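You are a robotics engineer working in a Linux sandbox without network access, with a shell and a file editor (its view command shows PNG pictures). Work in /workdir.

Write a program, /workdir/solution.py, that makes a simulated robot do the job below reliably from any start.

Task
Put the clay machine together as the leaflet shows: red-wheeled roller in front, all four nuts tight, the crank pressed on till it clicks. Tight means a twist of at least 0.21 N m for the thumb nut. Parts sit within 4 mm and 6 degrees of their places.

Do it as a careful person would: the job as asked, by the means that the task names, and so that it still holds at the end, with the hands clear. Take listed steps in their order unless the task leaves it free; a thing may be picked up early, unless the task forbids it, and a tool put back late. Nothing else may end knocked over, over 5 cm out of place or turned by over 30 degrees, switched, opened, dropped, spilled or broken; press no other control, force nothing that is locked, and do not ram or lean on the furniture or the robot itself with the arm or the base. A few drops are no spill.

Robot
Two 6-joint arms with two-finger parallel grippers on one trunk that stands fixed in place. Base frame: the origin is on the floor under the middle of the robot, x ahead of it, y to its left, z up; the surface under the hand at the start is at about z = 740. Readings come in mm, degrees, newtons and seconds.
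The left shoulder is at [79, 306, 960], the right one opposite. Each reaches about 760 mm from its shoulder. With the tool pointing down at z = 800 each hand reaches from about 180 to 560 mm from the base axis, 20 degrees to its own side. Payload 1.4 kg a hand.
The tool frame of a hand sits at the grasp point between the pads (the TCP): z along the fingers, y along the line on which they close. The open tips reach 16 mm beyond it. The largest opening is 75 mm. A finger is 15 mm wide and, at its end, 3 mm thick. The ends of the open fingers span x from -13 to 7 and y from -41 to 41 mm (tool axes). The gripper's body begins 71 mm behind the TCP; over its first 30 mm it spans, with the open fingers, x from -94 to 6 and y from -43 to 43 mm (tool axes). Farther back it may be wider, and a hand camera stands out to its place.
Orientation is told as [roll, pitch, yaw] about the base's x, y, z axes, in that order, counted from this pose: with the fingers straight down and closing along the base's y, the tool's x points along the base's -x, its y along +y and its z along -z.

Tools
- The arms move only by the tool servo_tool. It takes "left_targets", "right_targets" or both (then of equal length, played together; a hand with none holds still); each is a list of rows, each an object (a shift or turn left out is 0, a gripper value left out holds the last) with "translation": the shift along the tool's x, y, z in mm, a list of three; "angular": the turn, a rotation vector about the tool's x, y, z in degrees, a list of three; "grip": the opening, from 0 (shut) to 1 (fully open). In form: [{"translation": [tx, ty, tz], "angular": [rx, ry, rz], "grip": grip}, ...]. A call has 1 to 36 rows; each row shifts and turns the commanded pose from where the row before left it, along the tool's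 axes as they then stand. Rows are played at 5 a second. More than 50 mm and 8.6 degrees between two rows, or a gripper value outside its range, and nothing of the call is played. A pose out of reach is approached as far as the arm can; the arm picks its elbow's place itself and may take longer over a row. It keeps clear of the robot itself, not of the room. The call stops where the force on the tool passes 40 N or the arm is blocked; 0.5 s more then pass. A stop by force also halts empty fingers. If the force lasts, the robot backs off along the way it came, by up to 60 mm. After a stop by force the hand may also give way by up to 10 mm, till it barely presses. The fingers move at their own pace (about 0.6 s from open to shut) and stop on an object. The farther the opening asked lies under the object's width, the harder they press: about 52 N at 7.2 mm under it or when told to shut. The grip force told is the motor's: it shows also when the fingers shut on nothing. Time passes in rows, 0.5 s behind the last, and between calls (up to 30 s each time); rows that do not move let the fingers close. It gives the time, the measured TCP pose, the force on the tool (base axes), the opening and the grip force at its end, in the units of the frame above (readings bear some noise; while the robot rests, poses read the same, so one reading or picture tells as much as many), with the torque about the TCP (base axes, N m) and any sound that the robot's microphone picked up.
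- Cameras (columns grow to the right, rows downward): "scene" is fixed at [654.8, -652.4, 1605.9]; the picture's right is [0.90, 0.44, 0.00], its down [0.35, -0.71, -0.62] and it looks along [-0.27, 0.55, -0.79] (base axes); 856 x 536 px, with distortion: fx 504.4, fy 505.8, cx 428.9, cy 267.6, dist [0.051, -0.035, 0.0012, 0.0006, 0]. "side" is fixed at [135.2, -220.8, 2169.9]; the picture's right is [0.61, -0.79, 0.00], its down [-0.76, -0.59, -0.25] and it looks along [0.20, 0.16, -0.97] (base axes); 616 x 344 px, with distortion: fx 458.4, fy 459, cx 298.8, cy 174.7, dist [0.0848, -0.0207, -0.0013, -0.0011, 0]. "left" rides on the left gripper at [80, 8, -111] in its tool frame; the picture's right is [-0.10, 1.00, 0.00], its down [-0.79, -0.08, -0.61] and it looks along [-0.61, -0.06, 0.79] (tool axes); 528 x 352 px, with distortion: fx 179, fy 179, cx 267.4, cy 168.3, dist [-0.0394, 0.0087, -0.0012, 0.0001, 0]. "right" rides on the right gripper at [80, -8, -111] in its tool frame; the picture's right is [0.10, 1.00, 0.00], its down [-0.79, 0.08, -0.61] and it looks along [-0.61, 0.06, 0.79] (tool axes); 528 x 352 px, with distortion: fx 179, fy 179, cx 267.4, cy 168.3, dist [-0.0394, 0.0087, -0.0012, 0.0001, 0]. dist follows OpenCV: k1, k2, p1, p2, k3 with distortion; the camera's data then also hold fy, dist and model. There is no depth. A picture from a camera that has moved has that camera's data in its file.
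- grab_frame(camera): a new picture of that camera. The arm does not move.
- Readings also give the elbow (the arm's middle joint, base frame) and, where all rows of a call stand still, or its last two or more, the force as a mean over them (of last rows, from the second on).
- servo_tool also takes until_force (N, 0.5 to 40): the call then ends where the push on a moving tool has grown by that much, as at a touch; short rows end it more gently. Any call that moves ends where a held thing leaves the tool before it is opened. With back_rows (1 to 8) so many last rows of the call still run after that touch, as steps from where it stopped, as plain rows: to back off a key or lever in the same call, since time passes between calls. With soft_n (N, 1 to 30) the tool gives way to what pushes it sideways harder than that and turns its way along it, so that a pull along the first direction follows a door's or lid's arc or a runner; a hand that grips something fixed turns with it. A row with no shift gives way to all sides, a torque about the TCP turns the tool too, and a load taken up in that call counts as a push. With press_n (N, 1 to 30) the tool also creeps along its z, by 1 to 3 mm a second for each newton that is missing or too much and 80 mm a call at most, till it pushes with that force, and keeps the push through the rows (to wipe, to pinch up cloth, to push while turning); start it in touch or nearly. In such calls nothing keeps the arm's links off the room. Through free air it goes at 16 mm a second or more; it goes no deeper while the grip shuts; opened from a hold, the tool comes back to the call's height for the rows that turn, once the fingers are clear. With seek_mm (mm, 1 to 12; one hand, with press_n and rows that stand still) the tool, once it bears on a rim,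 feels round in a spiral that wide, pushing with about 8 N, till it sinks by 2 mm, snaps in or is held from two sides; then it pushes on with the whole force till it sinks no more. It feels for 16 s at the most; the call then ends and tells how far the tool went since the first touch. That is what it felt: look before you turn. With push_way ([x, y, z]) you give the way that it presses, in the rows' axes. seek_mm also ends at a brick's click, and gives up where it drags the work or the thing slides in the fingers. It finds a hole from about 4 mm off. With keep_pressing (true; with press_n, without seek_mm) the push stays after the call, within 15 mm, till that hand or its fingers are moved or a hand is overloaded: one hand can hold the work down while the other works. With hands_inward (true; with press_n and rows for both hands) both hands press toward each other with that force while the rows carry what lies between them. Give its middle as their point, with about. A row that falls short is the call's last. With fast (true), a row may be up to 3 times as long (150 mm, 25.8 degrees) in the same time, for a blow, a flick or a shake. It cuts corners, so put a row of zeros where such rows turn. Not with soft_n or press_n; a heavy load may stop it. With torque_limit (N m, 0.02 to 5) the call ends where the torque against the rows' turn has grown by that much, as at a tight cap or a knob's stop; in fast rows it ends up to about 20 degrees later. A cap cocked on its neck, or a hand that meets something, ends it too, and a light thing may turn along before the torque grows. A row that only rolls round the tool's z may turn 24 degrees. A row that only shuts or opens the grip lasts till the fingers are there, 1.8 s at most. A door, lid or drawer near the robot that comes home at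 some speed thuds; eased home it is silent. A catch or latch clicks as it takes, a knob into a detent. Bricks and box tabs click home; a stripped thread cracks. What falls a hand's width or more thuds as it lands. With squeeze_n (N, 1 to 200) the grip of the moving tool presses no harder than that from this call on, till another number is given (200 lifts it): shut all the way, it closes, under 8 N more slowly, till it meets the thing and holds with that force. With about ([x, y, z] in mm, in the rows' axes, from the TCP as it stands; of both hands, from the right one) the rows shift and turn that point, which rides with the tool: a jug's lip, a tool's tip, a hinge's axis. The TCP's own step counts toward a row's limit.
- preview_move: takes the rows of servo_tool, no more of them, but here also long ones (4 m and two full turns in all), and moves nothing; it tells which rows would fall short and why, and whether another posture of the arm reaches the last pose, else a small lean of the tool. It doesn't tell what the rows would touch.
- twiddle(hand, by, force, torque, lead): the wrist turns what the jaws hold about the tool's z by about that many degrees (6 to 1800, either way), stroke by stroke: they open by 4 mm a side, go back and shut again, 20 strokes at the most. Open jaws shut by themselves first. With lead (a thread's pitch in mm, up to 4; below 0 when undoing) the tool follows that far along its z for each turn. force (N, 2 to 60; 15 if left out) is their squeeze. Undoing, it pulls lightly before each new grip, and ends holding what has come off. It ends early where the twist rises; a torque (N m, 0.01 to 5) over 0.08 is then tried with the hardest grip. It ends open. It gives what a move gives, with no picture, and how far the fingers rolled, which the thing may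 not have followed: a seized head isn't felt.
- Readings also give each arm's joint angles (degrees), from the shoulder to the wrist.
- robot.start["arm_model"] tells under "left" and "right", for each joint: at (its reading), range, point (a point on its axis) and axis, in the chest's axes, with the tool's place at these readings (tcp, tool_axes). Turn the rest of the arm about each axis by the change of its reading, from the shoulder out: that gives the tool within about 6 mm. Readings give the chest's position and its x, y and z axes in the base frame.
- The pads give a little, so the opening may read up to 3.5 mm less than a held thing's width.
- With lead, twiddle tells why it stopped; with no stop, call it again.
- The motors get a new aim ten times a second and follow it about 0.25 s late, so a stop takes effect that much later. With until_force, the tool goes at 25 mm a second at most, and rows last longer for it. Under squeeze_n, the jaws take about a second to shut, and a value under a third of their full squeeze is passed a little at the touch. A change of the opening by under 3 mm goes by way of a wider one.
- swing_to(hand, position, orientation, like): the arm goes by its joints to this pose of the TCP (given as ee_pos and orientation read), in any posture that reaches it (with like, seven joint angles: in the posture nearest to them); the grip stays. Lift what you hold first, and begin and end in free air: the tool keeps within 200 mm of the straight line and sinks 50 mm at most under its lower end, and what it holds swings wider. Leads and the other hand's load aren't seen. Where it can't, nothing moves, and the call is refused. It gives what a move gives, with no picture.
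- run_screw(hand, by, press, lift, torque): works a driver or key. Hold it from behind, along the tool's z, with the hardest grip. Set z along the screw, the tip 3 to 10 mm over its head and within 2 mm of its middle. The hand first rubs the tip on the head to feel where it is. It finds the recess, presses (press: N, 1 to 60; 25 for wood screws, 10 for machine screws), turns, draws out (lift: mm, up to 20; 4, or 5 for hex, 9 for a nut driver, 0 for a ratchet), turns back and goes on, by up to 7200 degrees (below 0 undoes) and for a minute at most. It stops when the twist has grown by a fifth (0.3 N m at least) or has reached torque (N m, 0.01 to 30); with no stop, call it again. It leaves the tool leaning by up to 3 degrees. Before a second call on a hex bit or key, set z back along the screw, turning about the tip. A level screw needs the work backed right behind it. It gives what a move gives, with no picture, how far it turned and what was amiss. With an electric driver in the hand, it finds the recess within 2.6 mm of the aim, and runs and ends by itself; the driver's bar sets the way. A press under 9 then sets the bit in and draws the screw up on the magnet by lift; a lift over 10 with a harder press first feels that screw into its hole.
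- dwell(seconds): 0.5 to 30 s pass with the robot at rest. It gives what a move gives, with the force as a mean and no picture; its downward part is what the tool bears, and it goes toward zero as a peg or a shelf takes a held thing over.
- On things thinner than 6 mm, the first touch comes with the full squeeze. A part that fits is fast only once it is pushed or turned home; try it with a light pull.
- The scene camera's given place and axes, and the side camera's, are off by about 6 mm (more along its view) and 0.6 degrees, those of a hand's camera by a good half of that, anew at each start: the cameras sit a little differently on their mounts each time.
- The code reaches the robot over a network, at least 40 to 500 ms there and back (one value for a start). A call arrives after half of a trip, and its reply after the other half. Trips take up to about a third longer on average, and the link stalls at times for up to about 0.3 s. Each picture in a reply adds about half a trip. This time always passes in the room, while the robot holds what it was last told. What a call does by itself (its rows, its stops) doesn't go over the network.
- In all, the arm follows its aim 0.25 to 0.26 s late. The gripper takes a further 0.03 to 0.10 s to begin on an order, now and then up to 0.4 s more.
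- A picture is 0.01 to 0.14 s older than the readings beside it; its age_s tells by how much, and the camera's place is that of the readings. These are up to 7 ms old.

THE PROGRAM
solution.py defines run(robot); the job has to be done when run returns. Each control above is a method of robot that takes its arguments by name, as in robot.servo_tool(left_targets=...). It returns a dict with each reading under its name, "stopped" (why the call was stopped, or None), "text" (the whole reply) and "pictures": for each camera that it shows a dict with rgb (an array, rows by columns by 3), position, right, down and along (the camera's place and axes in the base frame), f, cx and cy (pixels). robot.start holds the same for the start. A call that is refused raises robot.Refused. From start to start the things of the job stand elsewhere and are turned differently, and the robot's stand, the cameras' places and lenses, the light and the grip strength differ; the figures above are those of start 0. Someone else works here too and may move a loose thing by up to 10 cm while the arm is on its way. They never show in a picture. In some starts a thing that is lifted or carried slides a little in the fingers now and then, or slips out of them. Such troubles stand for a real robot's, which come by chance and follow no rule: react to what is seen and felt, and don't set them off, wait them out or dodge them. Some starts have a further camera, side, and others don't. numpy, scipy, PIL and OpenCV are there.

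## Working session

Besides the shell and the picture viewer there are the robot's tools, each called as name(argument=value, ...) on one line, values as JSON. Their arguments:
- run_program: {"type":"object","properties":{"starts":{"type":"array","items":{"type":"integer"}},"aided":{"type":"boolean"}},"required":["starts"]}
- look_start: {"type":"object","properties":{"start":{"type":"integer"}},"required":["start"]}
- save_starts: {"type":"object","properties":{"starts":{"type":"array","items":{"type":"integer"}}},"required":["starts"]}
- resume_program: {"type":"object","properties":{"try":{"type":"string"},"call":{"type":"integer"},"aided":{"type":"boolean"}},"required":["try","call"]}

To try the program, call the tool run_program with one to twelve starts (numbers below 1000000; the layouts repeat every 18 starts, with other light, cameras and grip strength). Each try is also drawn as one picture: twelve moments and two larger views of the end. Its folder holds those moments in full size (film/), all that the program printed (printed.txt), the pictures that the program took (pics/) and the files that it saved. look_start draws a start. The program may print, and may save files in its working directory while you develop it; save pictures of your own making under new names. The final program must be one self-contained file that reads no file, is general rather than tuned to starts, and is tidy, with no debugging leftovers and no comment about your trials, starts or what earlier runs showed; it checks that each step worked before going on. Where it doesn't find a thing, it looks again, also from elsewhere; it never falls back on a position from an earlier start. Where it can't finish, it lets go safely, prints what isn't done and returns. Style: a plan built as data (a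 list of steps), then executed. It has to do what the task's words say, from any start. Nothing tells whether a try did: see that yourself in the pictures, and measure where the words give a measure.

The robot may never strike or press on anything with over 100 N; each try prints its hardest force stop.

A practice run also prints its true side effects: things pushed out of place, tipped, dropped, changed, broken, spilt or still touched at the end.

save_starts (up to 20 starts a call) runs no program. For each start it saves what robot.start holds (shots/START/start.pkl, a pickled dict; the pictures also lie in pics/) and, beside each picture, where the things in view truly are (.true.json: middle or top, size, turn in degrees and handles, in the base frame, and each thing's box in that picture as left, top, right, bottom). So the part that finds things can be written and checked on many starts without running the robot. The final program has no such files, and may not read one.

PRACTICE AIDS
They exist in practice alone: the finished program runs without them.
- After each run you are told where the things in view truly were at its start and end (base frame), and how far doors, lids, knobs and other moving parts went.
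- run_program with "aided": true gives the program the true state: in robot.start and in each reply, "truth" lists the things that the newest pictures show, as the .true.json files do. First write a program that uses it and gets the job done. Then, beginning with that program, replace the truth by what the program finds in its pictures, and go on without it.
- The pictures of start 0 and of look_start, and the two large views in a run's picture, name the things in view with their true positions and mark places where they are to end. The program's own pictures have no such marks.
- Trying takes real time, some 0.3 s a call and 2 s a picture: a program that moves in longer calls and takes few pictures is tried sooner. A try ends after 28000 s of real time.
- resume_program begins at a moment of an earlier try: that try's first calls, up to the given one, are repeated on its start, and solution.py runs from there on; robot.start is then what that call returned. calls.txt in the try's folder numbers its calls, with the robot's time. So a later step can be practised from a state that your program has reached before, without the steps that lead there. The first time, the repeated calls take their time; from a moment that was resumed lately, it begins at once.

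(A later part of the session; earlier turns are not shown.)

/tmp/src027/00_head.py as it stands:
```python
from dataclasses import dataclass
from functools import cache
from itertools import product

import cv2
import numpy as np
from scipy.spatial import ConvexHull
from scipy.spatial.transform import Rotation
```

```bash
cd /workdir; cat src/00_head.py src/10_geometry.py src/20_linkage.py src/22_drive.py
```

```text
from contextlib import contextmanager, suppress
from dataclasses import dataclass, replace
from functools import cache
from itertools import islice, product

import cv2
import numpy as np
from scipy.spatial import ConvexHull
from scipy.spatial.transform import Rotation
# ---------------------------------------------------------------- geometry

EX, EY, EZ = np.eye(3)


def turn(axis, degrees):
    return cv2.Rodrigues(np.radians(degrees) * np.asarray(axis, float))[0]


def rotvec(rotation):
    return Rotation.from_matrix(rotation).as_rotvec()


def pose(position=(0, 0, 0), rotation=np.eye(3)):
    result = np.eye(4)
    result[:3, :3], result[:3, 3] = rotation, position
    return result


def poses(positions, rotations):
    """A stack of poses."""
    result = np.zeros(np.broadcast_shapes(np.shape(positions)[:-1], np.shape(rotations)[:-2]) + (4, 4))
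    result[..., :3, :3], result[..., :3, 3], result[..., 3, 3] = rotations, positions, 1
    return result


def flat_pose(x, y, z, yaw=0.0):
    return pose((x, y, z), turn(EZ, yaw))


def shifted(a, shift):
    return pose(shift) @ a


def lifted(a, height):
    return shifted(a, height * EZ)


def inverse(a):
    return pose(-a[:3, :3].T @ a[:3, 3], a[:3, :3].T)


def carry(a, points):
    return np.asarray(points, float) @ a[:3, :3].T + a[:3, 3]


def nudge(six):
    """The pose given by a shift (mm) and a rotation vector (radians)."""
    return pose(six[:3], cv2.Rodrigues(np.asarray(six[3:], float))[0])


def as_six(a):
    return np.concatenate([a[..., :3, 3], rotvec(a[..., :3, :3])], -1)


def yaw_of(a):
    return np.degrees(np.arctan2(a[1, 0] - a[0, 1], a[0, 0] + a[1, 1]))


def tilt_of(a):
    return np.degrees(np.arccos(np.clip(a[2, 2], -1, 1)))


def angle_between(a, b):
    """Degrees by which two poses are turned against each other; b may be a stack."""
    return np.degrees(np.arccos(np.clip(((a[:3, :3] * b[..., :3, :3]).sum((-2, -1)) - 1) / 2, -1, 1)))


def wrap(degrees):
    return (degrees + 180) % 360 - 180


def unit(vectors):
    return vectors / (np.linalg.norm(vectors, axis=-1, keepdims=True) + 1e-12)


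def spread(shift, angle):
    """Standard deviations of a pose, from millimetres and degrees."""
    return np.r_[np.broadcast_to(shift, 3), np.radians(np.broadcast_to(angle, 3))]


def lattice(*spans):
    """All points of a grid; each span is a list of coordinates."""
    return np.stack(np.meshgrid(*spans, indexing="ij"), -1).reshape(-1, len(spans)).astype(float)


def span(limit, step):
    return np.linspace(-limit, limit, 2 * int(np.ceil(limit / step)) + 1)


def levelled(place, height):
    return flat_pose(place[0, 3], place[1, 3], height, yaw_of(place))


class Shape:
    """A union of convex solids, with points sampled along the edges that a picture can show."""

    SPACING = 2.5

    def __init__(self):
        self.solids, self.rods, self.samples = [], [], []

    def add_edge(self, a, b, first, second):
        count = max(1, int(np.linalg.norm(b - a) / self.SPACING + 0.37))
        for share in (np.arange(count) + 0.5) / count:
            self.samples.append((a + share * (b - a), unit(b - a), first, second))

    def prism(self, axis, low, high, outline, edges=True):
        """Extrudes a convex, counter-clockwise outline along a coordinate axis."""
        w, u, v = np.roll(np.eye(3), -axis, axis=0)
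        corners = np.array([p * u + q * v for p, q in outline])
        following = np.roll(corners, -1, axis=0)
        normals = unit(np.cross(following - corners, w))
        self.solids.append((np.vstack([normals, w, -w]), np.r_[(normals * corners).sum(1), high, -low]))
        for i in range(len(corners) if edges else 0):
            self.add_edge(corners[i] + low * w, following[i] + low * w, normals[i], -w)
            self.add_edge(corners[i] + high * w, following[i] + high * w, normals[i], w)
            if normals[i] @ normals[i - 1] < 0.9:
                self.add_edge(corners[i] + low * w, corners[i] + high * w, normals[i], normals[i - 1])
        return self

    def box(self, x, y, z):
        (x0, x1), (y0, y1) = sorted(x), sorted(y)
        return self.prism(2, z[0], z[1], [(x0, y0), (x1, y0), (x1, y1), (x0, y1)])

    def ring(self, axis, level, centre, radius, facing=0):
        """A circular edge: the rim of a rod's end (facing +1 or -1) or of a hole (0)."""
        w, u, v = np.roll(np.eye(3), -axis, axis=0)
        count = 16 if radius < 7.3 else 32
        for angle in np.arange(count) * 2 * np.pi / count:
            out = np.cos(angle) * u + np.sin(angle) * v
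            point = level * w + centre[0] * u + centre[1] * v + radius * out
            self.samples.append((point, np.cross(w, out), out * abs(facing), facing * w))
        return self

    def rod(self, axis, low, high, centre, radius):
        w, u, v = np.roll(np.eye(3), -axis, axis=0)
        angles = np.arange(12) * np.pi / 6
        self.prism(axis, low, high, np.c_[np.cos(angles), np.sin(angles)] * radius + centre, edges=False)
        middle = centre[0] * u + centre[1] * v
        self.rods.append((middle + low * w, middle + high * w, radius))
        return self.ring(axis, low, centre, radius, -1).ring(axis, high, centre, radius, 1)

    def hull(self, corners):
        planes = np.unique(ConvexHull(corners).equations.round(5), axis=0)
        self.solids.append((planes[:, :3], -planes[:, 3]))
        return self

    def line(self, corners):
        for a, b in zip(corners, corners[1:]):
            self.add_edge(a, b, np.zeros(3), np.zeros(3))
        return self

    def contains(self, points, margin=0.0):
        inside = np.zeros(len(points), bool)
        for normals, offsets in self.solids:
            inside |= (points @ normals.T <= offsets + margin).all(1)
        return inside

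    def finish(self):
        """Drops the edges that lie buried or flat where two solids meet."""
        points, tangents, first, second = map(np.array, zip(*self.samples))
        filled = sum(self.contains(points + 0.7 * (i * first + j * second)).astype(int)
                     for i in (-1, 1) for j in (-1, 1))
        self.kept = (filled % 2 == 1) | ~first.any(1)
        self.points, self.tangents = points[self.kept], tangents[self.kept]
        self.low, self.high = points.min(0), points.max(0)
        return self

    def gap(self, points, far=30.0):
        """Roughly how near the nearest of the points comes to the shape; below zero where one is inside."""
        points = points[((points > self.low - far) & (points < self.high + far)).all(1)]
        return min([far, *((points @ normals.T - offsets).max(1).min(initial=far) for normals, offsets in self.solids)])

    def hides(self, eye, points, margin=-0.25):
        """Tells for each point whether this shape lies between it and the eye."""
        hidden = np.zeros(len(points), bool)
        for normals, offsets in self.solids:
            gap = offsets + margin - normals @ eye
            rate = (points - eye) @ normals.T + 1e-9
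            share = gap / rate
            enter = np.where(rate < 0, share, 0).max(1)
            leave = np.where(rate > 0, share, 1).min(1)
            hidden |= np.maximum(enter, 0) < np.minimum(leave, 1)
        return hidden

    def contours(self, eye):
        """All edge points and their directions, with the rods' outlines as the eye sees them."""
        points, tangents = [self.points], [self.tangents]
        for a, b, radius in self.rods:
            along = unit(b - a)
            toward = eye - a - along * ((eye - a) @ along)
            lean = min(radius / (np.linalg.norm(toward) + 1e-9), 1)
            count = max(1, int(np.linalg.norm(b - a) / self.SPACING + 0.37))
            line = a + np.outer((np.arange(count) + 0.5) / count, b - a)
            for side in (-1, 1):
                out = lean * unit(toward) + side * np.sqrt(1 - lean ** 2) * np.cross(along, unit(toward))
                points.append(line + radius * out)
                tangents.append(np.tile(along, (count, 1)))
        return np.vstack(points), np.vstack(tangents)


class Assembly:
    """Several shapes, each at its own place, that are seen as one."""

    def __init__(self, members):
        self.members = [(shape, place, inverse(place)) for shape, place in members]

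    def hides(self, eye, points, margin=-0.25):
        return np.any([shape.hides(carry(back, eye), carry(back, points), margin) for shape, _, back in self.members], 0)

    def contours(self, eye):
        found = [(place, *shape.contours(carry(back, eye))) for shape, place, back in self.members]
        return (np.vstack([carry(place, points) for place, points, _ in found]),
                np.vstack([tangents @ place[:3, :3].T for place, _, tangents in found]))
# ---------------------------------------------------------------- arm kinematics

JOINTS = [0, 1, 3, 4, 5, 6]


def angle_about(axis, a, b):
    """The turn about an axis, in degrees, that brings direction a to direction b."""
    return np.degrees(np.arctan2(np.cross(a, b) @ axis, (a * b).sum(-1) - (a @ axis) * (b @ axis)))


def moved(motions, vector, weight=1):
    """A point (weight 1) or a direction (weight 0) after each of the motions."""
    return motions[..., :3, :3] @ vector + weight * motions[..., :3, 3]


class Linkage:
    """The nominal geometry of one arm; angles and poses may come in stacks."""

    def __init__(self, start, side):
        model = start["arm_model"][side]
        self.chest = chest = pose(start["chest position"], Rotation.from_matrix(np.transpose(start["chest axes"])).as_matrix())
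        self.zero = np.array(model["at"])[JOINTS]
        self.limits = np.array(model["range"])[JOINTS]
        self.points = carry(chest, np.array(model["point"])[JOINTS])
        self.axes = unit(np.array(model["axis"])[JOINTS] @ chest[:3, :3].T)
        self.home = chest @ pose(model["tcp"], Rotation.from_matrix(np.transpose(model["tool_axes"])).as_matrix())
        self.twists = np.zeros((6, 4, 4))
        for twist, axis, point in zip(self.twists, self.axes, self.points):
            twist[:3, :3], twist[:3, 3] = np.cross(np.eye(3), axis), np.cross(point, axis)

    def spin(self, joint, degrees):
        angle, twist = np.radians(degrees)[..., None, None], self.twists[joint]
        return np.eye(4) + np.sin(angle) * twist + (1 - np.cos(angle)) * (twist @ twist)

    def links(self, angles):
        """How each link has moved from where the model shows it."""
        motions = [self.spin(0, angles[..., 0] - self.zero[0])]
        for joint in range(1, 6):
            motions.append(motions[-1] @ self.spin(joint, angles[..., joint] - self.zero[joint]))
        return motions

    def forward(self, angles):
        return self.links(angles)[-1] @ self.home

    def jacobian(self, angles):
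        """Shift (mm) and turn (radians) of the tool for one radian of each joint, in the base's axes."""
        motions = self.links(angles)
        tool = (motions[-1] @ self.home)[:3, 3]
        axes = np.array([moved(motion, axis, 0) for motion, axis in zip(motions, self.axes)])
        points = np.array([moved(motion, point) for motion, point in zip(motions, self.points)])
        return np.c_[np.cross(axes, tool - points), axes].T

    def solve(self, tool):
        """Joint angles for tool poses. Beyond its reach the arm comes out stretched straight."""
        points, axes, normal = self.points, self.axes, self.axes[1]
        wrist = points[4] + axes[4] * ((points[5] - points[4]) @ axes[4])
        motion = tool @ inverse(self.home)
        base = angle_about(axes[0], wrist - points[0], moved(motion, wrist) - points[0])
        motion = self.spin(0, -base) @ motion
        last = moved(motion, axes[5], 0)
        lean = np.degrees(np.arcsin(np.clip(last @ normal, -1, 1)) - np.arcsin(axes[5] @ normal))
        lean = lean * np.sign(np.cross(axes[4], axes[5]) @ normal)
        pitch = angle_about(normal, moved(self.spin(4, lean), axes[5], 0), last)
        rest = self.spin(4, -lean) @ self.spin(3, -pitch) @ motion
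        roll = angle_about(axes[5], axes[4], moved(rest, axes[4], 0))
        upper, fore = points[2] - points[1], points[3] - points[2]
        span = moved(motion, wrist) + moved(self.spin(3, pitch), points[3] - wrist, 0) - points[1]
        bend = ((span ** 2).sum(-1) - upper @ upper - fore @ fore) / (2 * np.sqrt((upper @ upper) * (fore @ fore)))
        elbow = np.degrees(np.arccos(np.clip(bend, -1, 1))) - angle_about(normal, upper, fore)
        shoulder = angle_about(normal, upper + moved(self.spin(2, elbow), fore, 0), span)
        return wrap(self.zero + np.stack([base, shoulder, elbow, pitch - shoulder - elbow, lean, roll], -1))
# ---------------------------------------------------------------- moving the joints

STIFFNESS = np.array([80, 80, 80, 12, 10, 10]) * 1000.0


def read_pose(reply, side):
    rotation = Rotation.from_euler("xyz", reply[side + "_orientation"], degrees=True).as_matrix()
    return pose(reply[side + "_ee_pos"], rotation * [-1, 1, -1])


def eased(count):
    share = np.linspace(0, 1, count + 1)[1:]
    return share * share * (3 - 2 * share)


class Drive:
    """Moves one arm through joint angles, leading each joint by the lag that friction and load cause."""

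    def __init__(self, robot, side):
        self.robot, self.side = robot, side
        self.linkage = Linkage(robot.start, side)
        self.lag = np.array([0.4, 1.55, 0.85, 0.85, 0.9, 0.95])
        self.sag = np.zeros(6)
        self.weight = 0.0
        self.adrift = False
        self.heard = ""
        self.slack = np.zeros(6)
        self.aim = self.angles = self.linkage.solve(read_pose(robot.start, side))
        self.read(robot.start)

    def read(self, reply):
        before, self.reply = self.angles, reply
        self.angles = self.linkage.solve(read_pose(reply, self.side))
        self.slack = np.clip(self.slack + (self.angles - before) / 0.2, -1, 1)
        self.width = reply[self.side + "_width"]
        self.torque = np.array(reply[self.side + "_ft_torque"])
        self.heard += str(reply.get("heard") or "")

    def rows_to(self, aim):
        """The rows that lead from the present aim to the next."""
        count = 1
        while True:
            poses = self.linkage.forward(np.linspace(self.aim, aim, count + 1))
            steps = as_six(np.linalg.inv(poses[:-1]) @ poses[1:])
            shifts, turns = steps[:, :3], np.degrees(steps[:, 3:])
            if np.linalg.norm(shifts, axis=1).max() < 49 and np.linalg.norm(turns, axis=1).max() < 8.5:
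                self.aim = aim
                return [{"translation": s.tolist(), "angular": t.tolist()} for s, t in zip(shifts, turns)]
            count += 1

    def send(self, aims, openings=None, **options):
        """Plays the aims, with the openings (mm) that are given by index; tells whether all were played."""
        waiting = list(enumerate(aims))
        while waiting:
            rows = []
            while waiting and len(rows) < 33:
                index, aim = waiting.pop(0)
                rows += self.rows_to(aim)
                if openings and index in openings:
                    rows[-1]["grip"] = float(np.clip(openings[index] / 75, 0, 1))
            self.read(self.robot.servo_tool(**{self.side + "_targets": rows}, **options))
            if self.reply["stopped"] or any("out of reach" in key for key in self.reply):
                self.adrift = True
                return False
        return True

    def relax(self, openings=None):
        """Takes the aim back to where the arm is, so that it stops pressing."""
        self.send([self.aim if self.adrift else self.resting(self.angles)] * 2, openings)
        self.anchor()

    def anchor(self):
        """After a call that was cut short, commands the present pose outright, so that the aim is known again."""
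        if self.adrift:
            self.aim, self.adrift = self.angles, False
            tool = self.linkage.forward(self.resting(self.angles))
            orientation = Rotation.from_matrix(tool[:3, :3] * [-1, 1, -1]).as_euler("xyz", degrees=True)
            with suppress(self.robot.Refused):
                self.read(self.robot.swing_to(hand=self.side, position=tool[:3, 3].tolist(), orientation=orientation.tolist(),
                                              like=self.reply[self.side + "_joint angles"]))
                self.aim = self.linkage.solve(tool)

    def yielding(self, angles, force):
        """How far, in degrees, the aims must lead the joints for the tool to push with a force."""
        return np.degrees(np.asarray(force) @ self.linkage.jacobian(angles)[:3] / STIFFNESS)

    def resting(self, angles):
        return angles + self.sag + self.yielding(angles, self.weight * EZ)

    def leading(self, path, start):
        """Aims for a path of joint angles, and the way in which each joint moves last."""
        aims, ways, turned = [], np.zeros(6), start
        for angles in path:
            moves = abs(angles - turned) > 0.12 * (ways * (angles - turned) <= 0)
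            ways = np.where(moves, np.sign(angles - turned), ways)
            turned = np.where(moves, angles, turned)
            aims.append(self.resting(angles) + ways * self.lag)
        return aims, ways

    def follow(self, path, opening=None, free=True):
        """Takes the joints along a path. In free air, what they miss by corrects the next lead."""
        self.anchor()
        aims, ways = self.leading(path, self.angles)
        done = self.send([*aims, aims[-1], self.resting(path[-1])], None if opening is None else {0: opening})
        if done and free and path[-1][2] > 40:
            miss = np.clip(path[-1] - self.angles, -0.8, 0.8) * abs(ways)
            self.sag = np.clip(self.sag + 0.25 * miss, -3, 3)
            self.lag = np.clip(self.lag + 0.1 * miss * ways, 0.1, 2.5)
        return done
```

```bash
cd /workdir; cat src/25_shapes.py src/27_parts.py src/30_view.py
```

```text
# ---------------------------------------------------------------- the gripper and the machine's parts
# Machine axes: x away from the robot, y to its left, z up, from the table midway between the studs.

TABLE = 740.0
STUD_X, STUD_Y, STUD_TOP, WALL_TOP, PLATE_TOP = 37.0, 75.0, 127.0, 60.0, 9.0

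# Cross-sections of a finger in tool axes: z, far x, near x, thickness.
FINGER = np.array([(16, 4.5, 5.4, 1.4), (13.5, -5.4, 6.5, 2.4), (10, -9.1, 6.5, 3.2), (6, -12.7, 6.5, 3.9),
                   (-1, -18.5, 6.5, 5.1), (-9.5, -23.6, 6.5, 6.6), (-14, -26.4, 6.5, 7.8), (-22, -31.5, 6.5, 11.2),
                   (-31, -38, 6.5, 15), (-42, -45, 6.5, 19.6), (-52, -50, 6.5, 23.6), (-70, -60, 6.5, 26)])


def finger_outline(width):
    """The edges of both fingers that the hand's camera sees against the background."""
    z, far, near, thickness = FINGER.T
    shape = Shape()
    for side in (-1, 1):
        shape.line(np.c_[near, side * (width / 2 + thickness), z][:11])
        shape.line(np.c_[far, np.full(len(z), side * width / 2), z][:8])
    return shape.finish()


def finger_sections(width, side):
    return np.array([[(far, side * width / 2, z), (near, side * width / 2, z),
                      (near, side * (width / 2 + thickness), z), (far, side * (width / 2 + thickness), z)]
                     for z, far, near, thickness in FINGER])


@cache
def gripper_points(width):
    """Points on the fingers, the gripper's body and its camera, in tool axes."""
    fingers = []
    for z in np.r_[16, np.arange(13.5, -70, -6)]:
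        far, near, thickness = (np.interp(-z, -FINGER[:, 0], column) for column in FINGER.T[1:])
        faces = np.outer((-1, 1), (width / 2, width / 2 + thickness)).ravel()
        fingers.append(lattice(np.linspace(far, near, 2 + int((near - far) / 7)), faces, [z]))
    body = lattice(span(50, 7.5) - 44, span(43, 7.5), [-71])
    heel = lattice([-94], span(46, 8), (-85, -101, -120, -140))
    back = lattice((-69, -44, -19, 6), (-50, 50), (-101, -140))
    stalk = lattice(np.linspace(14, 70, 9), span(20, 7), [-125])
    camera = lattice(span(13, 7) + 88, span(21, 7), (-110, -135))
    return np.vstack([*fingers, body, heel, back, stalk, camera])


def frame_shape():
    shape = Shape().box((-54.8, 54.8), (-88.8, 126.8), (2, PLATE_TOP))
    for side in (-1, 1):
        shape.box((-47.3, 47.3), (side * STUD_Y - 8.5, side * STUD_Y + 8.5), (PLATE_TOP, WALL_TOP))
        shape.box((side * 27.9, side * 31.2), (8.5 - STUD_Y, STUD_Y - 8.5), (PLATE_TOP, 11))
        shape.box((side * 33.4, side * 36.9), (STUD_Y + 8.5, 123.9), (PLATE_TOP, 10.5))
        for row in (-1, 1):
            shape.rod(2, WALL_TOP, STUD_TOP, (row * STUD_X, side * STUD_Y), 3.85)
    return shape.box((-33.4, 33.4), (120.4, 123.9), (PLATE_TOP, 10.5)).finish()


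def block_shape():
    shape = Shape().box((-47, 47), (-9, 9), (0, 7))
    shape.prism(1, -9, 9, [(7, -8.8), (21.8, -8.8), (28, -6.1), (28, 6.1), (21.8, 8.8), (7, 8.8)])
    for side in (-1, 1):
        outline = [(7, 18.2), (21.8, 18.2), (28, 20.9), (28, 47), (7, 47)]
        shape.prism(1, -9, 9, [(z, side * x) for z, x in outline[::side]]).ring(2, 28, (side * STUD_X, 0), 4.55)
    return shape.finish()


def keeper_shape():
    shape = Shape().box((-46.9, 46.9), (-8.85, 8.85), (0, 11))
    for side in (-1, 1):
        shape.box((side * 10.5, side * 16.5), (-7.5, 7.5), (-12, 0)).ring(2, 11, (side * STUD_X, 0), 4.55)
    return shape.finish()


def bar_shape():
    shape = Shape().box((-8.9, 8.9), (-86, 86), (0, 12))
    return shape.ring(2, 12, (0, -STUD_Y), 4.7).ring(2, 12, (0, STUD_Y), 4.7).finish()


def nut_shape():
    return Shape().rod(2, 6, 16, (0, 0), 13.65).rod(2, 0, 6, (0, 0), 9).ring(2, 16, (0, 0), 3.9).finish()


def roller_shape(driven):
    shape = Shape().rod(1, -64.5, 64.5, (0, 0), 12.55).rod(1, 64.5, 90, (0, 0), 3.8).rod(1, 90, 103, (0, 0), 12.7)
    if driven:
        shape.rod(1, -94, -89.5, (0, 0), 6.3)
    return shape.rod(1, -109.5 if driven else -88, -64.5, (0, 0), 3.8).finish()


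def pan_shape():
    shape = Shape().box((-26.3, 26.3), (-61.3, 61.3), (0, 1.2))
    for side in (-1, 1):
        shape.box((side * 26.3, side * 27.5), (-58, 58), (0, 20)).box((-23, 23), (side * 61.3, side * 62.5), (0, 20))
    shape.finish()
    level = abs(shape.tangents[:, 2]) < 0.5
    shape.points, shape.tangents = shape.points[level], shape.tangents[level]
    return shape


def pan_rim():
    """The pan shines like a mirror; only the outline of its rim is sharp enough to measure by."""
    rim = [(22.5 * x + 5 * np.cos(angle), 57.5 * y + 5 * np.sin(angle), 20)
           for corner, (x, y) in enumerate(((1, 1), (-1, 1), (-1, -1), (1, -1)))
           for angle in np.radians(90 * corner + np.array([0, 45, 90]))]
    return Shape().line(np.array(rim + rim[:1])).finish()


def cover_shape():
    shape = Shape().box((-33, 33), (-16.5, 16.5), (82, 85)).box((-33, 33), (13.5, 16.5), (0, 82))
    for side in (-1, 1):
        shape.box((side * 30, side * 33), (-16.5, 13.5), (0, 82))
    return shape.box((-5.4, 5.4), (-8.7, 12.7), (85, 103)).finish()


def crank_shape():
    shape = Shape().rod(1, -25.8, 0, (0, 0), 10).rod(1, -57.6, -25.8, (0, 50), 9.5).rod(1, -25.8, -20.1, (0, 50), 7.8)
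    return shape.box((0, 50), (-25.8, -20.1), (-7.8, 7.8)).ring(1, 0, (0, 0), 4.3).finish()


def leaflet_shape():
    """The standing leaflet: the room that it takes up, and the outline of its face."""
    corners = np.array([(-96, -210, 0), (-96, 210, 0), (38, 210, 265), (38, -210, 265), (96, -210, 0), (96, 210, 0)])
    return Shape().hull(corners + (0.6, 0, 0)).line(corners[[0, 1, 2, 3, 0]]).finish()
@dataclass(eq=False)
class Kind:
    """One sort of part. Its axes are those that it has in the finished machine."""

    name: str
    shape: Shape
    count: int = 1
    rest: float = 0.0             # height of its origin while it lies ready
    top: float = 0.0              # height of the outline by which it is found
    paint: tuple = ("grey", ())   # its telling colour, and spots that have it
    turns: tuple = (0, 180)       # turns about the vertical after which it looks the same
    holds: tuple = ()             # ways to hold it while it is fitted
    makeshifts: tuple = ()        # further holds, good enough to bring it to a better spot
    opening: float = 24.0         # how much wider than the part the fingers come down
    lean: float = 0.0             # degrees by which it may be tilted across the jaws while it is set in
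    weight: float = 0.5           # newtons
    gauge: Shape = None           # the edges to measure it by, if not all of them

    def __post_init__(self):
        self.gauge = self.gauge or self.shape


def holds(spots, azimuths, width, skew=0):
    """Where the fingertips go, the tool's azimuth, the width there, and by how much the jaws may turn the part."""
    return tuple((tuple(spot), azimuth, width, skew) for spot in spots for azimuth in azimuths)


ALONG, ACROSS = (0, 180), (-90, 90)
WHEEL, WHEEL_RADIUS = lattice((-5, 5), (94, 99), [4]), 12.7
FRAME = Kind("frame", frame_shape())
LEAFLET = Kind("leaflet", leaflet_shape())
ROLLER_REST = Kind("roller rest", Shape().box((-55, 55), (-55, 55), (0, 5)).finish())
SHOULDERS = Kind("robot's shoulders", Shape().box((-100, 160), (-432, 432), (-220, -110)).finish())
PAN = Kind("crumb pan", pan_shape(), top=20, paint=("grey", lattice((-15, 15), (-45, 0, 45), [20])),
           holds=holds([(0, y, 8) for y in (0, -20, 20)], ACROSS, 55), lean=12, gauge=pan_rim())
BLOCK = Kind("bearing block", block_shape(), 2, top=28, paint=("pale", lattice((-27, -3, 3, 27), (-4, 4), [28])),
             holds=holds([(0, 0, 4)], ALONG, 18, 45), makeshifts=holds(lattice((-35, 35), [0], [4]), ALONG, 18, 45))
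DRIVE_ROLLER = Kind("drive roller", roller_shape(True), rest=20, paint=("red", WHEEL), turns=(0,),
                    holds=holds([(0, 0, -8)], ACROSS, 26), lean=16, weight=2)
IDLE_ROLLER = Kind("idle roller", roller_shape(False), rest=20, paint=("blue", WHEEL), turns=(0,),
                   holds=holds([(0, 0, -7)], ACROSS, 26), lean=16, weight=2)
COVER = Kind("drive cover", cover_shape(), top=85, paint=("teal", lattice((-26, -16, 16, 26), (-8, 8), [85])), turns=(0,),
             holds=holds([(0, 2, 89.5)], ALONG, 21.4) + holds([(0, 2, 89.5)], ACROSS, 10.8, 24),
             makeshifts=holds(lattice((-20, 20), [0], [68]), ALONG, 33))
KEEPER = Kind("roller keeper", keeper_shape(), 2, rest=12, top=11, paint=("dark", lattice(span(26, 13), (-4, 4), [11])),
              holds=holds([(0, 0, 0)], ALONG, 18, 45), makeshifts=holds(lattice((-35, 35), [0], [-1]), ALONG, 18, 45))
BAR = Kind("tie bar", bar_shape(), 2, top=12, paint=("grey", lattice((-4, 4), span(60, 30), [12])),
           holds=holds([(0, y, 1.5) for y in (0, -25, 25)], ACROSS, 18, 35),
           makeshifts=holds(lattice([0], (-60, 60), [1.5]), ACROSS, 18, 35), lean=16)
NUT = Kind("thumb nut", nut_shape(), 4, top=16, paint=("brass", lattice((-6, 6), (-6, 6), [16])),
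           turns=tuple(range(0, 360, 15)), holds=holds([(0, 0, 3)], (0,), 27.6))
CRANK = Kind("crank", crank_shape(), rest=10, paint=("red", lattice((46, 53), (-34, -42, -50), [3])), turns=(0,),
             holds=holds([(25, -23, -6)], ALONG, 5.6, 15), opening=16,
             makeshifts=holds([(0, -12, -7)], ACROSS, 20, 15) + holds([(50, -42, -7)], ACROSS, 19, 15))
ROLLERS = DRIVE_ROLLER, IDLE_ROLLER
PARTS = PAN, BLOCK, DRIVE_ROLLER, IDLE_ROLLER, COVER, KEEPER, BAR, NUT, CRANK


@dataclass(eq=False)
class Thing:
    kind: Kind
    place: np.ndarray
    fitted: bool = False

    def gap(self, points):
        return self.kind.shape.gap(carry(inverse(self.place), points))

    def distance(self, place):
        return np.linalg.norm(self.place[:3, 3] - place[:3, 3])

    def points(self):
        return carry(self.place, self.kind.shape.points)

    def overlaps(self, other, margin=-1.0):
        twice = self.kind is other.kind and self.distance(other.place) < 15
        return twice or min(other.gap(self.points()), self.gap(other.points())) < margin
# ---------------------------------------------------------------- pictures and edge fitting

class View:
    """One picture with its lens, prepared for measuring edges."""

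    def __init__(self, picture):
        self.rgb = picture["rgb"]
        self.size = np.array(self.rgb.shape[1::-1])
        self.focal = np.array([picture["f"], picture.get("fy", picture["f"])])
        self.centre = np.array([picture["cx"], picture["cy"]])
        self.lens = np.array(picture.get("dist", np.zeros(5)), float)
        axes = np.array([picture["right"], picture["down"], picture["along"]], float).T
        self.camera = pose(picture["position"], Rotation.from_matrix(axes).as_matrix())
        smooth = cv2.GaussianBlur(self.rgb.astype(np.float32), (0, 0), 0.6)
        mixing = np.array([[0.33, 0.34, 0.33], [0.7, -0.7, 0], [0.35, 0.35, -0.7]], np.float32)
        self.channels = smooth @ mixing.T
        self.brightness = cv2.GaussianBlur(self.channels[..., 0], (0, 0), 3)
        self.free = np.ones(self.rgb.shape[:2], np.uint8)
        self.forget()

    def forget(self):
        """Drops the maps that were worked out from the picture; they take much memory."""
        self.maps, self.tints = {}, {}
        return self

    def project(self, points):
        """Pixels of points that are given in the camera's axes."""
        x, y = np.moveaxis(np.clip(points[..., :2] / np.maximum(points[..., 2:], 1), -2.2, 2.2), -1, 0)
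        k1, k2, p1, p2 = self.lens[:4]
        r2 = x * x + y * y
        near = np.minimum(r2, 4.0 if self.focal[0] < 250 else 1.3)
        radial = 1 + k1 * near + k2 * near * near
        bent = np.stack([x * radial + 2 * p1 * x * y + p2 * (r2 + 2 * x * x),
                         y * radial + p1 * (r2 + 2 * y * y) + 2 * p2 * x * y], -1)
        return bent * self.focal + self.centre

    def rays(self, pixels):
        """Directions, in the camera's axes, of the given pixels."""
        matrix = np.array([[self.focal[0], 0, self.centre[0]], [0, self.focal[1], self.centre[1]], [0, 0, 1]])
        flat = cv2.undistortPoints(np.array(pixels, float).reshape(-1, 1, 2), matrix, self.lens).reshape(-1, 2)
        return np.c_[flat, np.ones(len(flat))]

    def sample(self, image, pixels, how=cv2.INTER_LINEAR):
        spots = np.asarray(pixels, np.float32).reshape(-1, 2)
        grid = np.pad(spots, ((0, 64 - len(spots) % 64), (0, 0))).reshape(-1, 64, 2)
        values = cv2.remap(image, grid, None, how, borderMode=cv2.BORDER_REPLICATE).reshape(-1, *image.shape[2:])
        return values[:len(spots)].reshape(np.shape(pixels)[:-1] + image.shape[2:])

    def mask_gripper(self, tool, width):
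        """Leaves out what the gripper covers; tool is its pose in the camera's axes."""
        covered = np.zeros_like(self.free)
        body = [(6, y, z) for y in (-width / 2 - 27, width / 2 + 27) for z in (-65, -120)]
        pieces = [np.vstack(pair) for side in (-1, 1) for sections in [finger_sections(width, side)]
                  for pair in zip(sections, sections[1:])]
        for corners in [*pieces, body, [(6, y, z) for y in (-46, 46) for z in (-69, -190)]]:
            pixels = self.project(carry(tool, corners)).astype(np.float32)
            cv2.fillConvexPoly(covered, np.rint(cv2.convexHull(pixels)).astype(int), 1)
        self.free = 1 - cv2.dilate(covered, cv2.getStructuringElement(cv2.MORPH_ELLIPSE, (5, 5)))
        self.forget()

    def shows(self, points):
        pixels = self.project(points)
        inside = (points[:, 2] > 15) & (pixels > 2).all(1) & (pixels < self.size - 3).all(1)
        return inside & (self.sample(self.free, pixels, cv2.INTER_NEAREST) > 0)

    def visible_edges(self, shape, place, others=(), whole=False):
        """Edge points and directions of a shape at a place (camera axes) that nothing covers, or only itself."""
        eye = inverse(place)[:3, 3]
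        points, tangents = shape.contours(eye)
        seen = carry(place, points)
        keep = (whole | self.shows(seen)) & ~shape.hides(eye, points)
        for other, other_place in others:
            back = inverse(other_place)
            keep[keep] = ~other.hides(back[:3, 3], carry(back, seen[keep]), 0.3)
        cells = np.floor(self.project(seen[keep]) / 1.6) @ (1, 4096)
        apart = np.flatnonzero(keep)[np.sort(np.unique(cells, return_index=True)[1])]
        return points[apart], tangents[apart]

    def normals(self, seen, directions):
        along = unit(self.project(seen + 0.2 * directions) - self.project(seen))
        return np.c_[-along[:, 1], along[:, 0]]

    def edge_peaks(self, pixels, normals, reach):
        """Offsets and strengths of the edges met along each normal, up to reach pixels away."""
        steps = np.arange(-reach - 1, reach + 1.01, 0.5)
        line = pixels[:, None] + steps[None, :, None] * normals[:, None]
        along = (normals[:, ::-1] * [1, -1])[:, None]
        profile = sum(self.sample(self.channels, line + k * along, cv2.INTER_CUBIC) for k in (-1.2, 0, 1.2)) / 3
        slope = np.linalg.norm(profile[:, 2:] - profile[:, :-2], axis=2)
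        before, here, after = slope[:, :-2], slope[:, 1:-1], slope[:, 2:]
        offsets = steps[2:-2] + 0.25 * (after - before) / np.maximum(2 * here - before - after, 1e-6)
        contrast = here / (self.sample(self.brightness, line[:, 2:-2]) + 25)
        peak = (here > before) & (here >= after) & (contrast > 0.014)
        peak &= self.sample(self.free, line[:, 2:-2], cv2.INTER_NEAREST) > 0
        return np.where(peak, offsets, 0), np.where(peak, contrast / (contrast + 0.04), 0)

    def edge_maps(self, blur):
        """For eight directions, how near each pixel lies to an edge that runs that way."""
        if blur not in self.maps:
            gx, gy = (cv2.Sobel(self.channels, cv2.CV_32F, *order, scale=0.125) for order in ((1, 0), (0, 1)))
            xx, xy, yy = (gx * gx).sum(2), (gx * gy).sum(2), (gy * gy).sum(2)
            angle, slope = 0.5 * np.arctan2(2 * xy, xx - yy), np.sqrt(xx + yy)
            rows, columns = np.indices(slope.shape, np.float32)
            ahead, behind = (cv2.remap(slope, columns + k * np.cos(angle), rows + k * np.sin(angle), cv2.INTER_LINEAR)
                             for k in (1, -1))
            contrast = np.maximum(slope / (self.brightness + 25) - 0.012, 0)
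            strength = contrast / (contrast + 0.03) * (slope >= np.maximum(ahead, behind))
            layers = self.maps[blur] = np.empty((8, *slope.shape), np.float32)
            for way, layer in enumerate(layers):
                aligned = strength * np.cos(angle - way * np.pi / 8) ** 16
                layer[:] = np.minimum(2.5 * blur * cv2.GaussianBlur(aligned, (0, 0), blur), 1) * self.free
            layers -= 0.6 * layers.mean(0)
        return self.maps[blur]

    def edge_score(self, pixels, normals, blur):
        """The mean support that sets of edge pixels (last but one axis) find in the picture."""
        ways = np.rint(np.arctan2(normals[..., 1], normals[..., 0]) * 8 / np.pi).astype(int) % 8
        spots = np.rint(pixels).astype(int)
        inside = ((spots >= 0) & (spots < self.size)).all(-1)
        spots = np.clip(spots, 0, self.size - 1)
        return (self.edge_maps(blur)[ways, spots[..., 1], spots[..., 0]] * inside).mean(-1)


class Fit:
    """A shape's place in the camera's axes, with its covariance and how well the edges agree."""

    def __init__(self, place, covariance=np.eye(6) * 1e6, score=0.0, count=0):
        self.place, self.covariance, self.score, self.count = place, covariance, score, count
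        self.support = (score - 0.2) * count


def match_edges(view, points, tangents, place, reach):
    """Measures the picture's edges near the given ones, and how these move with the pose."""
    seen = carry(place, points)
    pixels = view.project(seen)
    normals = view.normals(seen, tangents @ place[:3, :3].T)
    slope = np.stack([((view.project(seen + 0.1 * axis) - pixels) * normals).sum(1) for axis in place[:3, :3].T], 1)
    jacobian = 10 * np.c_[slope, np.cross(points, slope)]
    return (jacobian, *view.edge_peaks(pixels, normals, reach))


def best_peaks(offsets, strengths, predicted, width):
    misses = offsets - predicted[:, None]
    weights = strengths / (1 + (misses / width) ** 2) ** 2
    rows, pick = np.arange(len(offsets)), weights.argmax(1)
    return offsets[rows, pick], weights[rows, pick]


def fit_shape(view, shape, guess, sigma, others=(), start=None, widths=(3.0, 1.8, 1.0, 0.7)):
    """Moves a shape from its guessed place until its edges lie on the picture's.

    sigma is how far the guess may be off: six deviations in the shape's axes, or a covariance.
    """
    prior = np.linalg.inv(np.diag(sigma ** 2) if np.ndim(sigma) == 1 else sigma)
    place = guess if start is None else start
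    for width in widths:
        points, tangents = view.visible_edges(shape, place, others)
        if len(points) < 12:
            return Fit(guess)
        jacobian, offsets, strengths = match_edges(view, points, tangents, place, np.ceil(2 * width + 1))
        drift, step = as_six(inverse(guess) @ place), np.zeros(6)
        trust = 1 / (0.6 + 0.5 * width) ** 2
        for _ in range(6):
            found, weights = best_peaks(offsets, strengths, jacobian @ step, width)
            information = trust * (jacobian.T * weights) @ jacobian + prior
            step = np.linalg.solve(information, trust * jacobian.T @ (weights * found) - prior @ drift)
        place = place @ nudge(step)
    score = best_peaks(offsets, strengths, jacobian @ step, 1.2)[1].mean()
    return Fit(place, np.linalg.inv(information), score, len(points))


def thin_out(count, most):
    return np.linspace(0, count - 1, min(count, most)).astype(int)


def in_lots(function, stack, size=300):
    return np.concatenate([function(stack[first:first + size]) for first in range(0, len(stack), size)])


def sweep(view, shape, guess, reach, roll, others=(), keep=4):
    """The most promising places that turning the camera by up to reach and roll degrees gives a shape."""
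    points, tangents = view.visible_edges(shape, guess, others)
    if len(points) < 12:
        return []
    some = thin_out(len(points), 90)
    seen, directions = carry(guess, points[some]), tangents[some] @ guess[:3, :3].T
    sight = unit(seen.mean(0))
    across = unit(np.cross(sight, EY))
    pitch = np.degrees(2.2 / view.focal[0])
    pans = np.arange(-np.ceil(reach / pitch), np.ceil(reach / pitch) + 1) * pitch
    rolls = np.arange(-np.ceil(roll / 3), np.ceil(roll / 3) + 1) * 3
    grid = np.stack(np.meshgrid(pans, pans, rolls), -1).reshape(-1, 3)
    turns = Rotation.from_rotvec(grid @ [across, np.cross(sight, across), sight], degrees=True).as_matrix()
    normals = view.normals(seen, directions)
    scores = in_lots(lambda lot: view.edge_score(view.project(seen @ lot.transpose(0, 2, 1)), normals, 2.0), turns)
    places = []
    while len(places) < keep and scores.max() > 0:
        best = scores.argmax()
        places.append(pose(rotation=turns[best]) @ guess)
        scores[np.linalg.norm((grid - grid[best]) / [pitch, pitch, 4], axis=1) < 2.1] = 0
    return places
```

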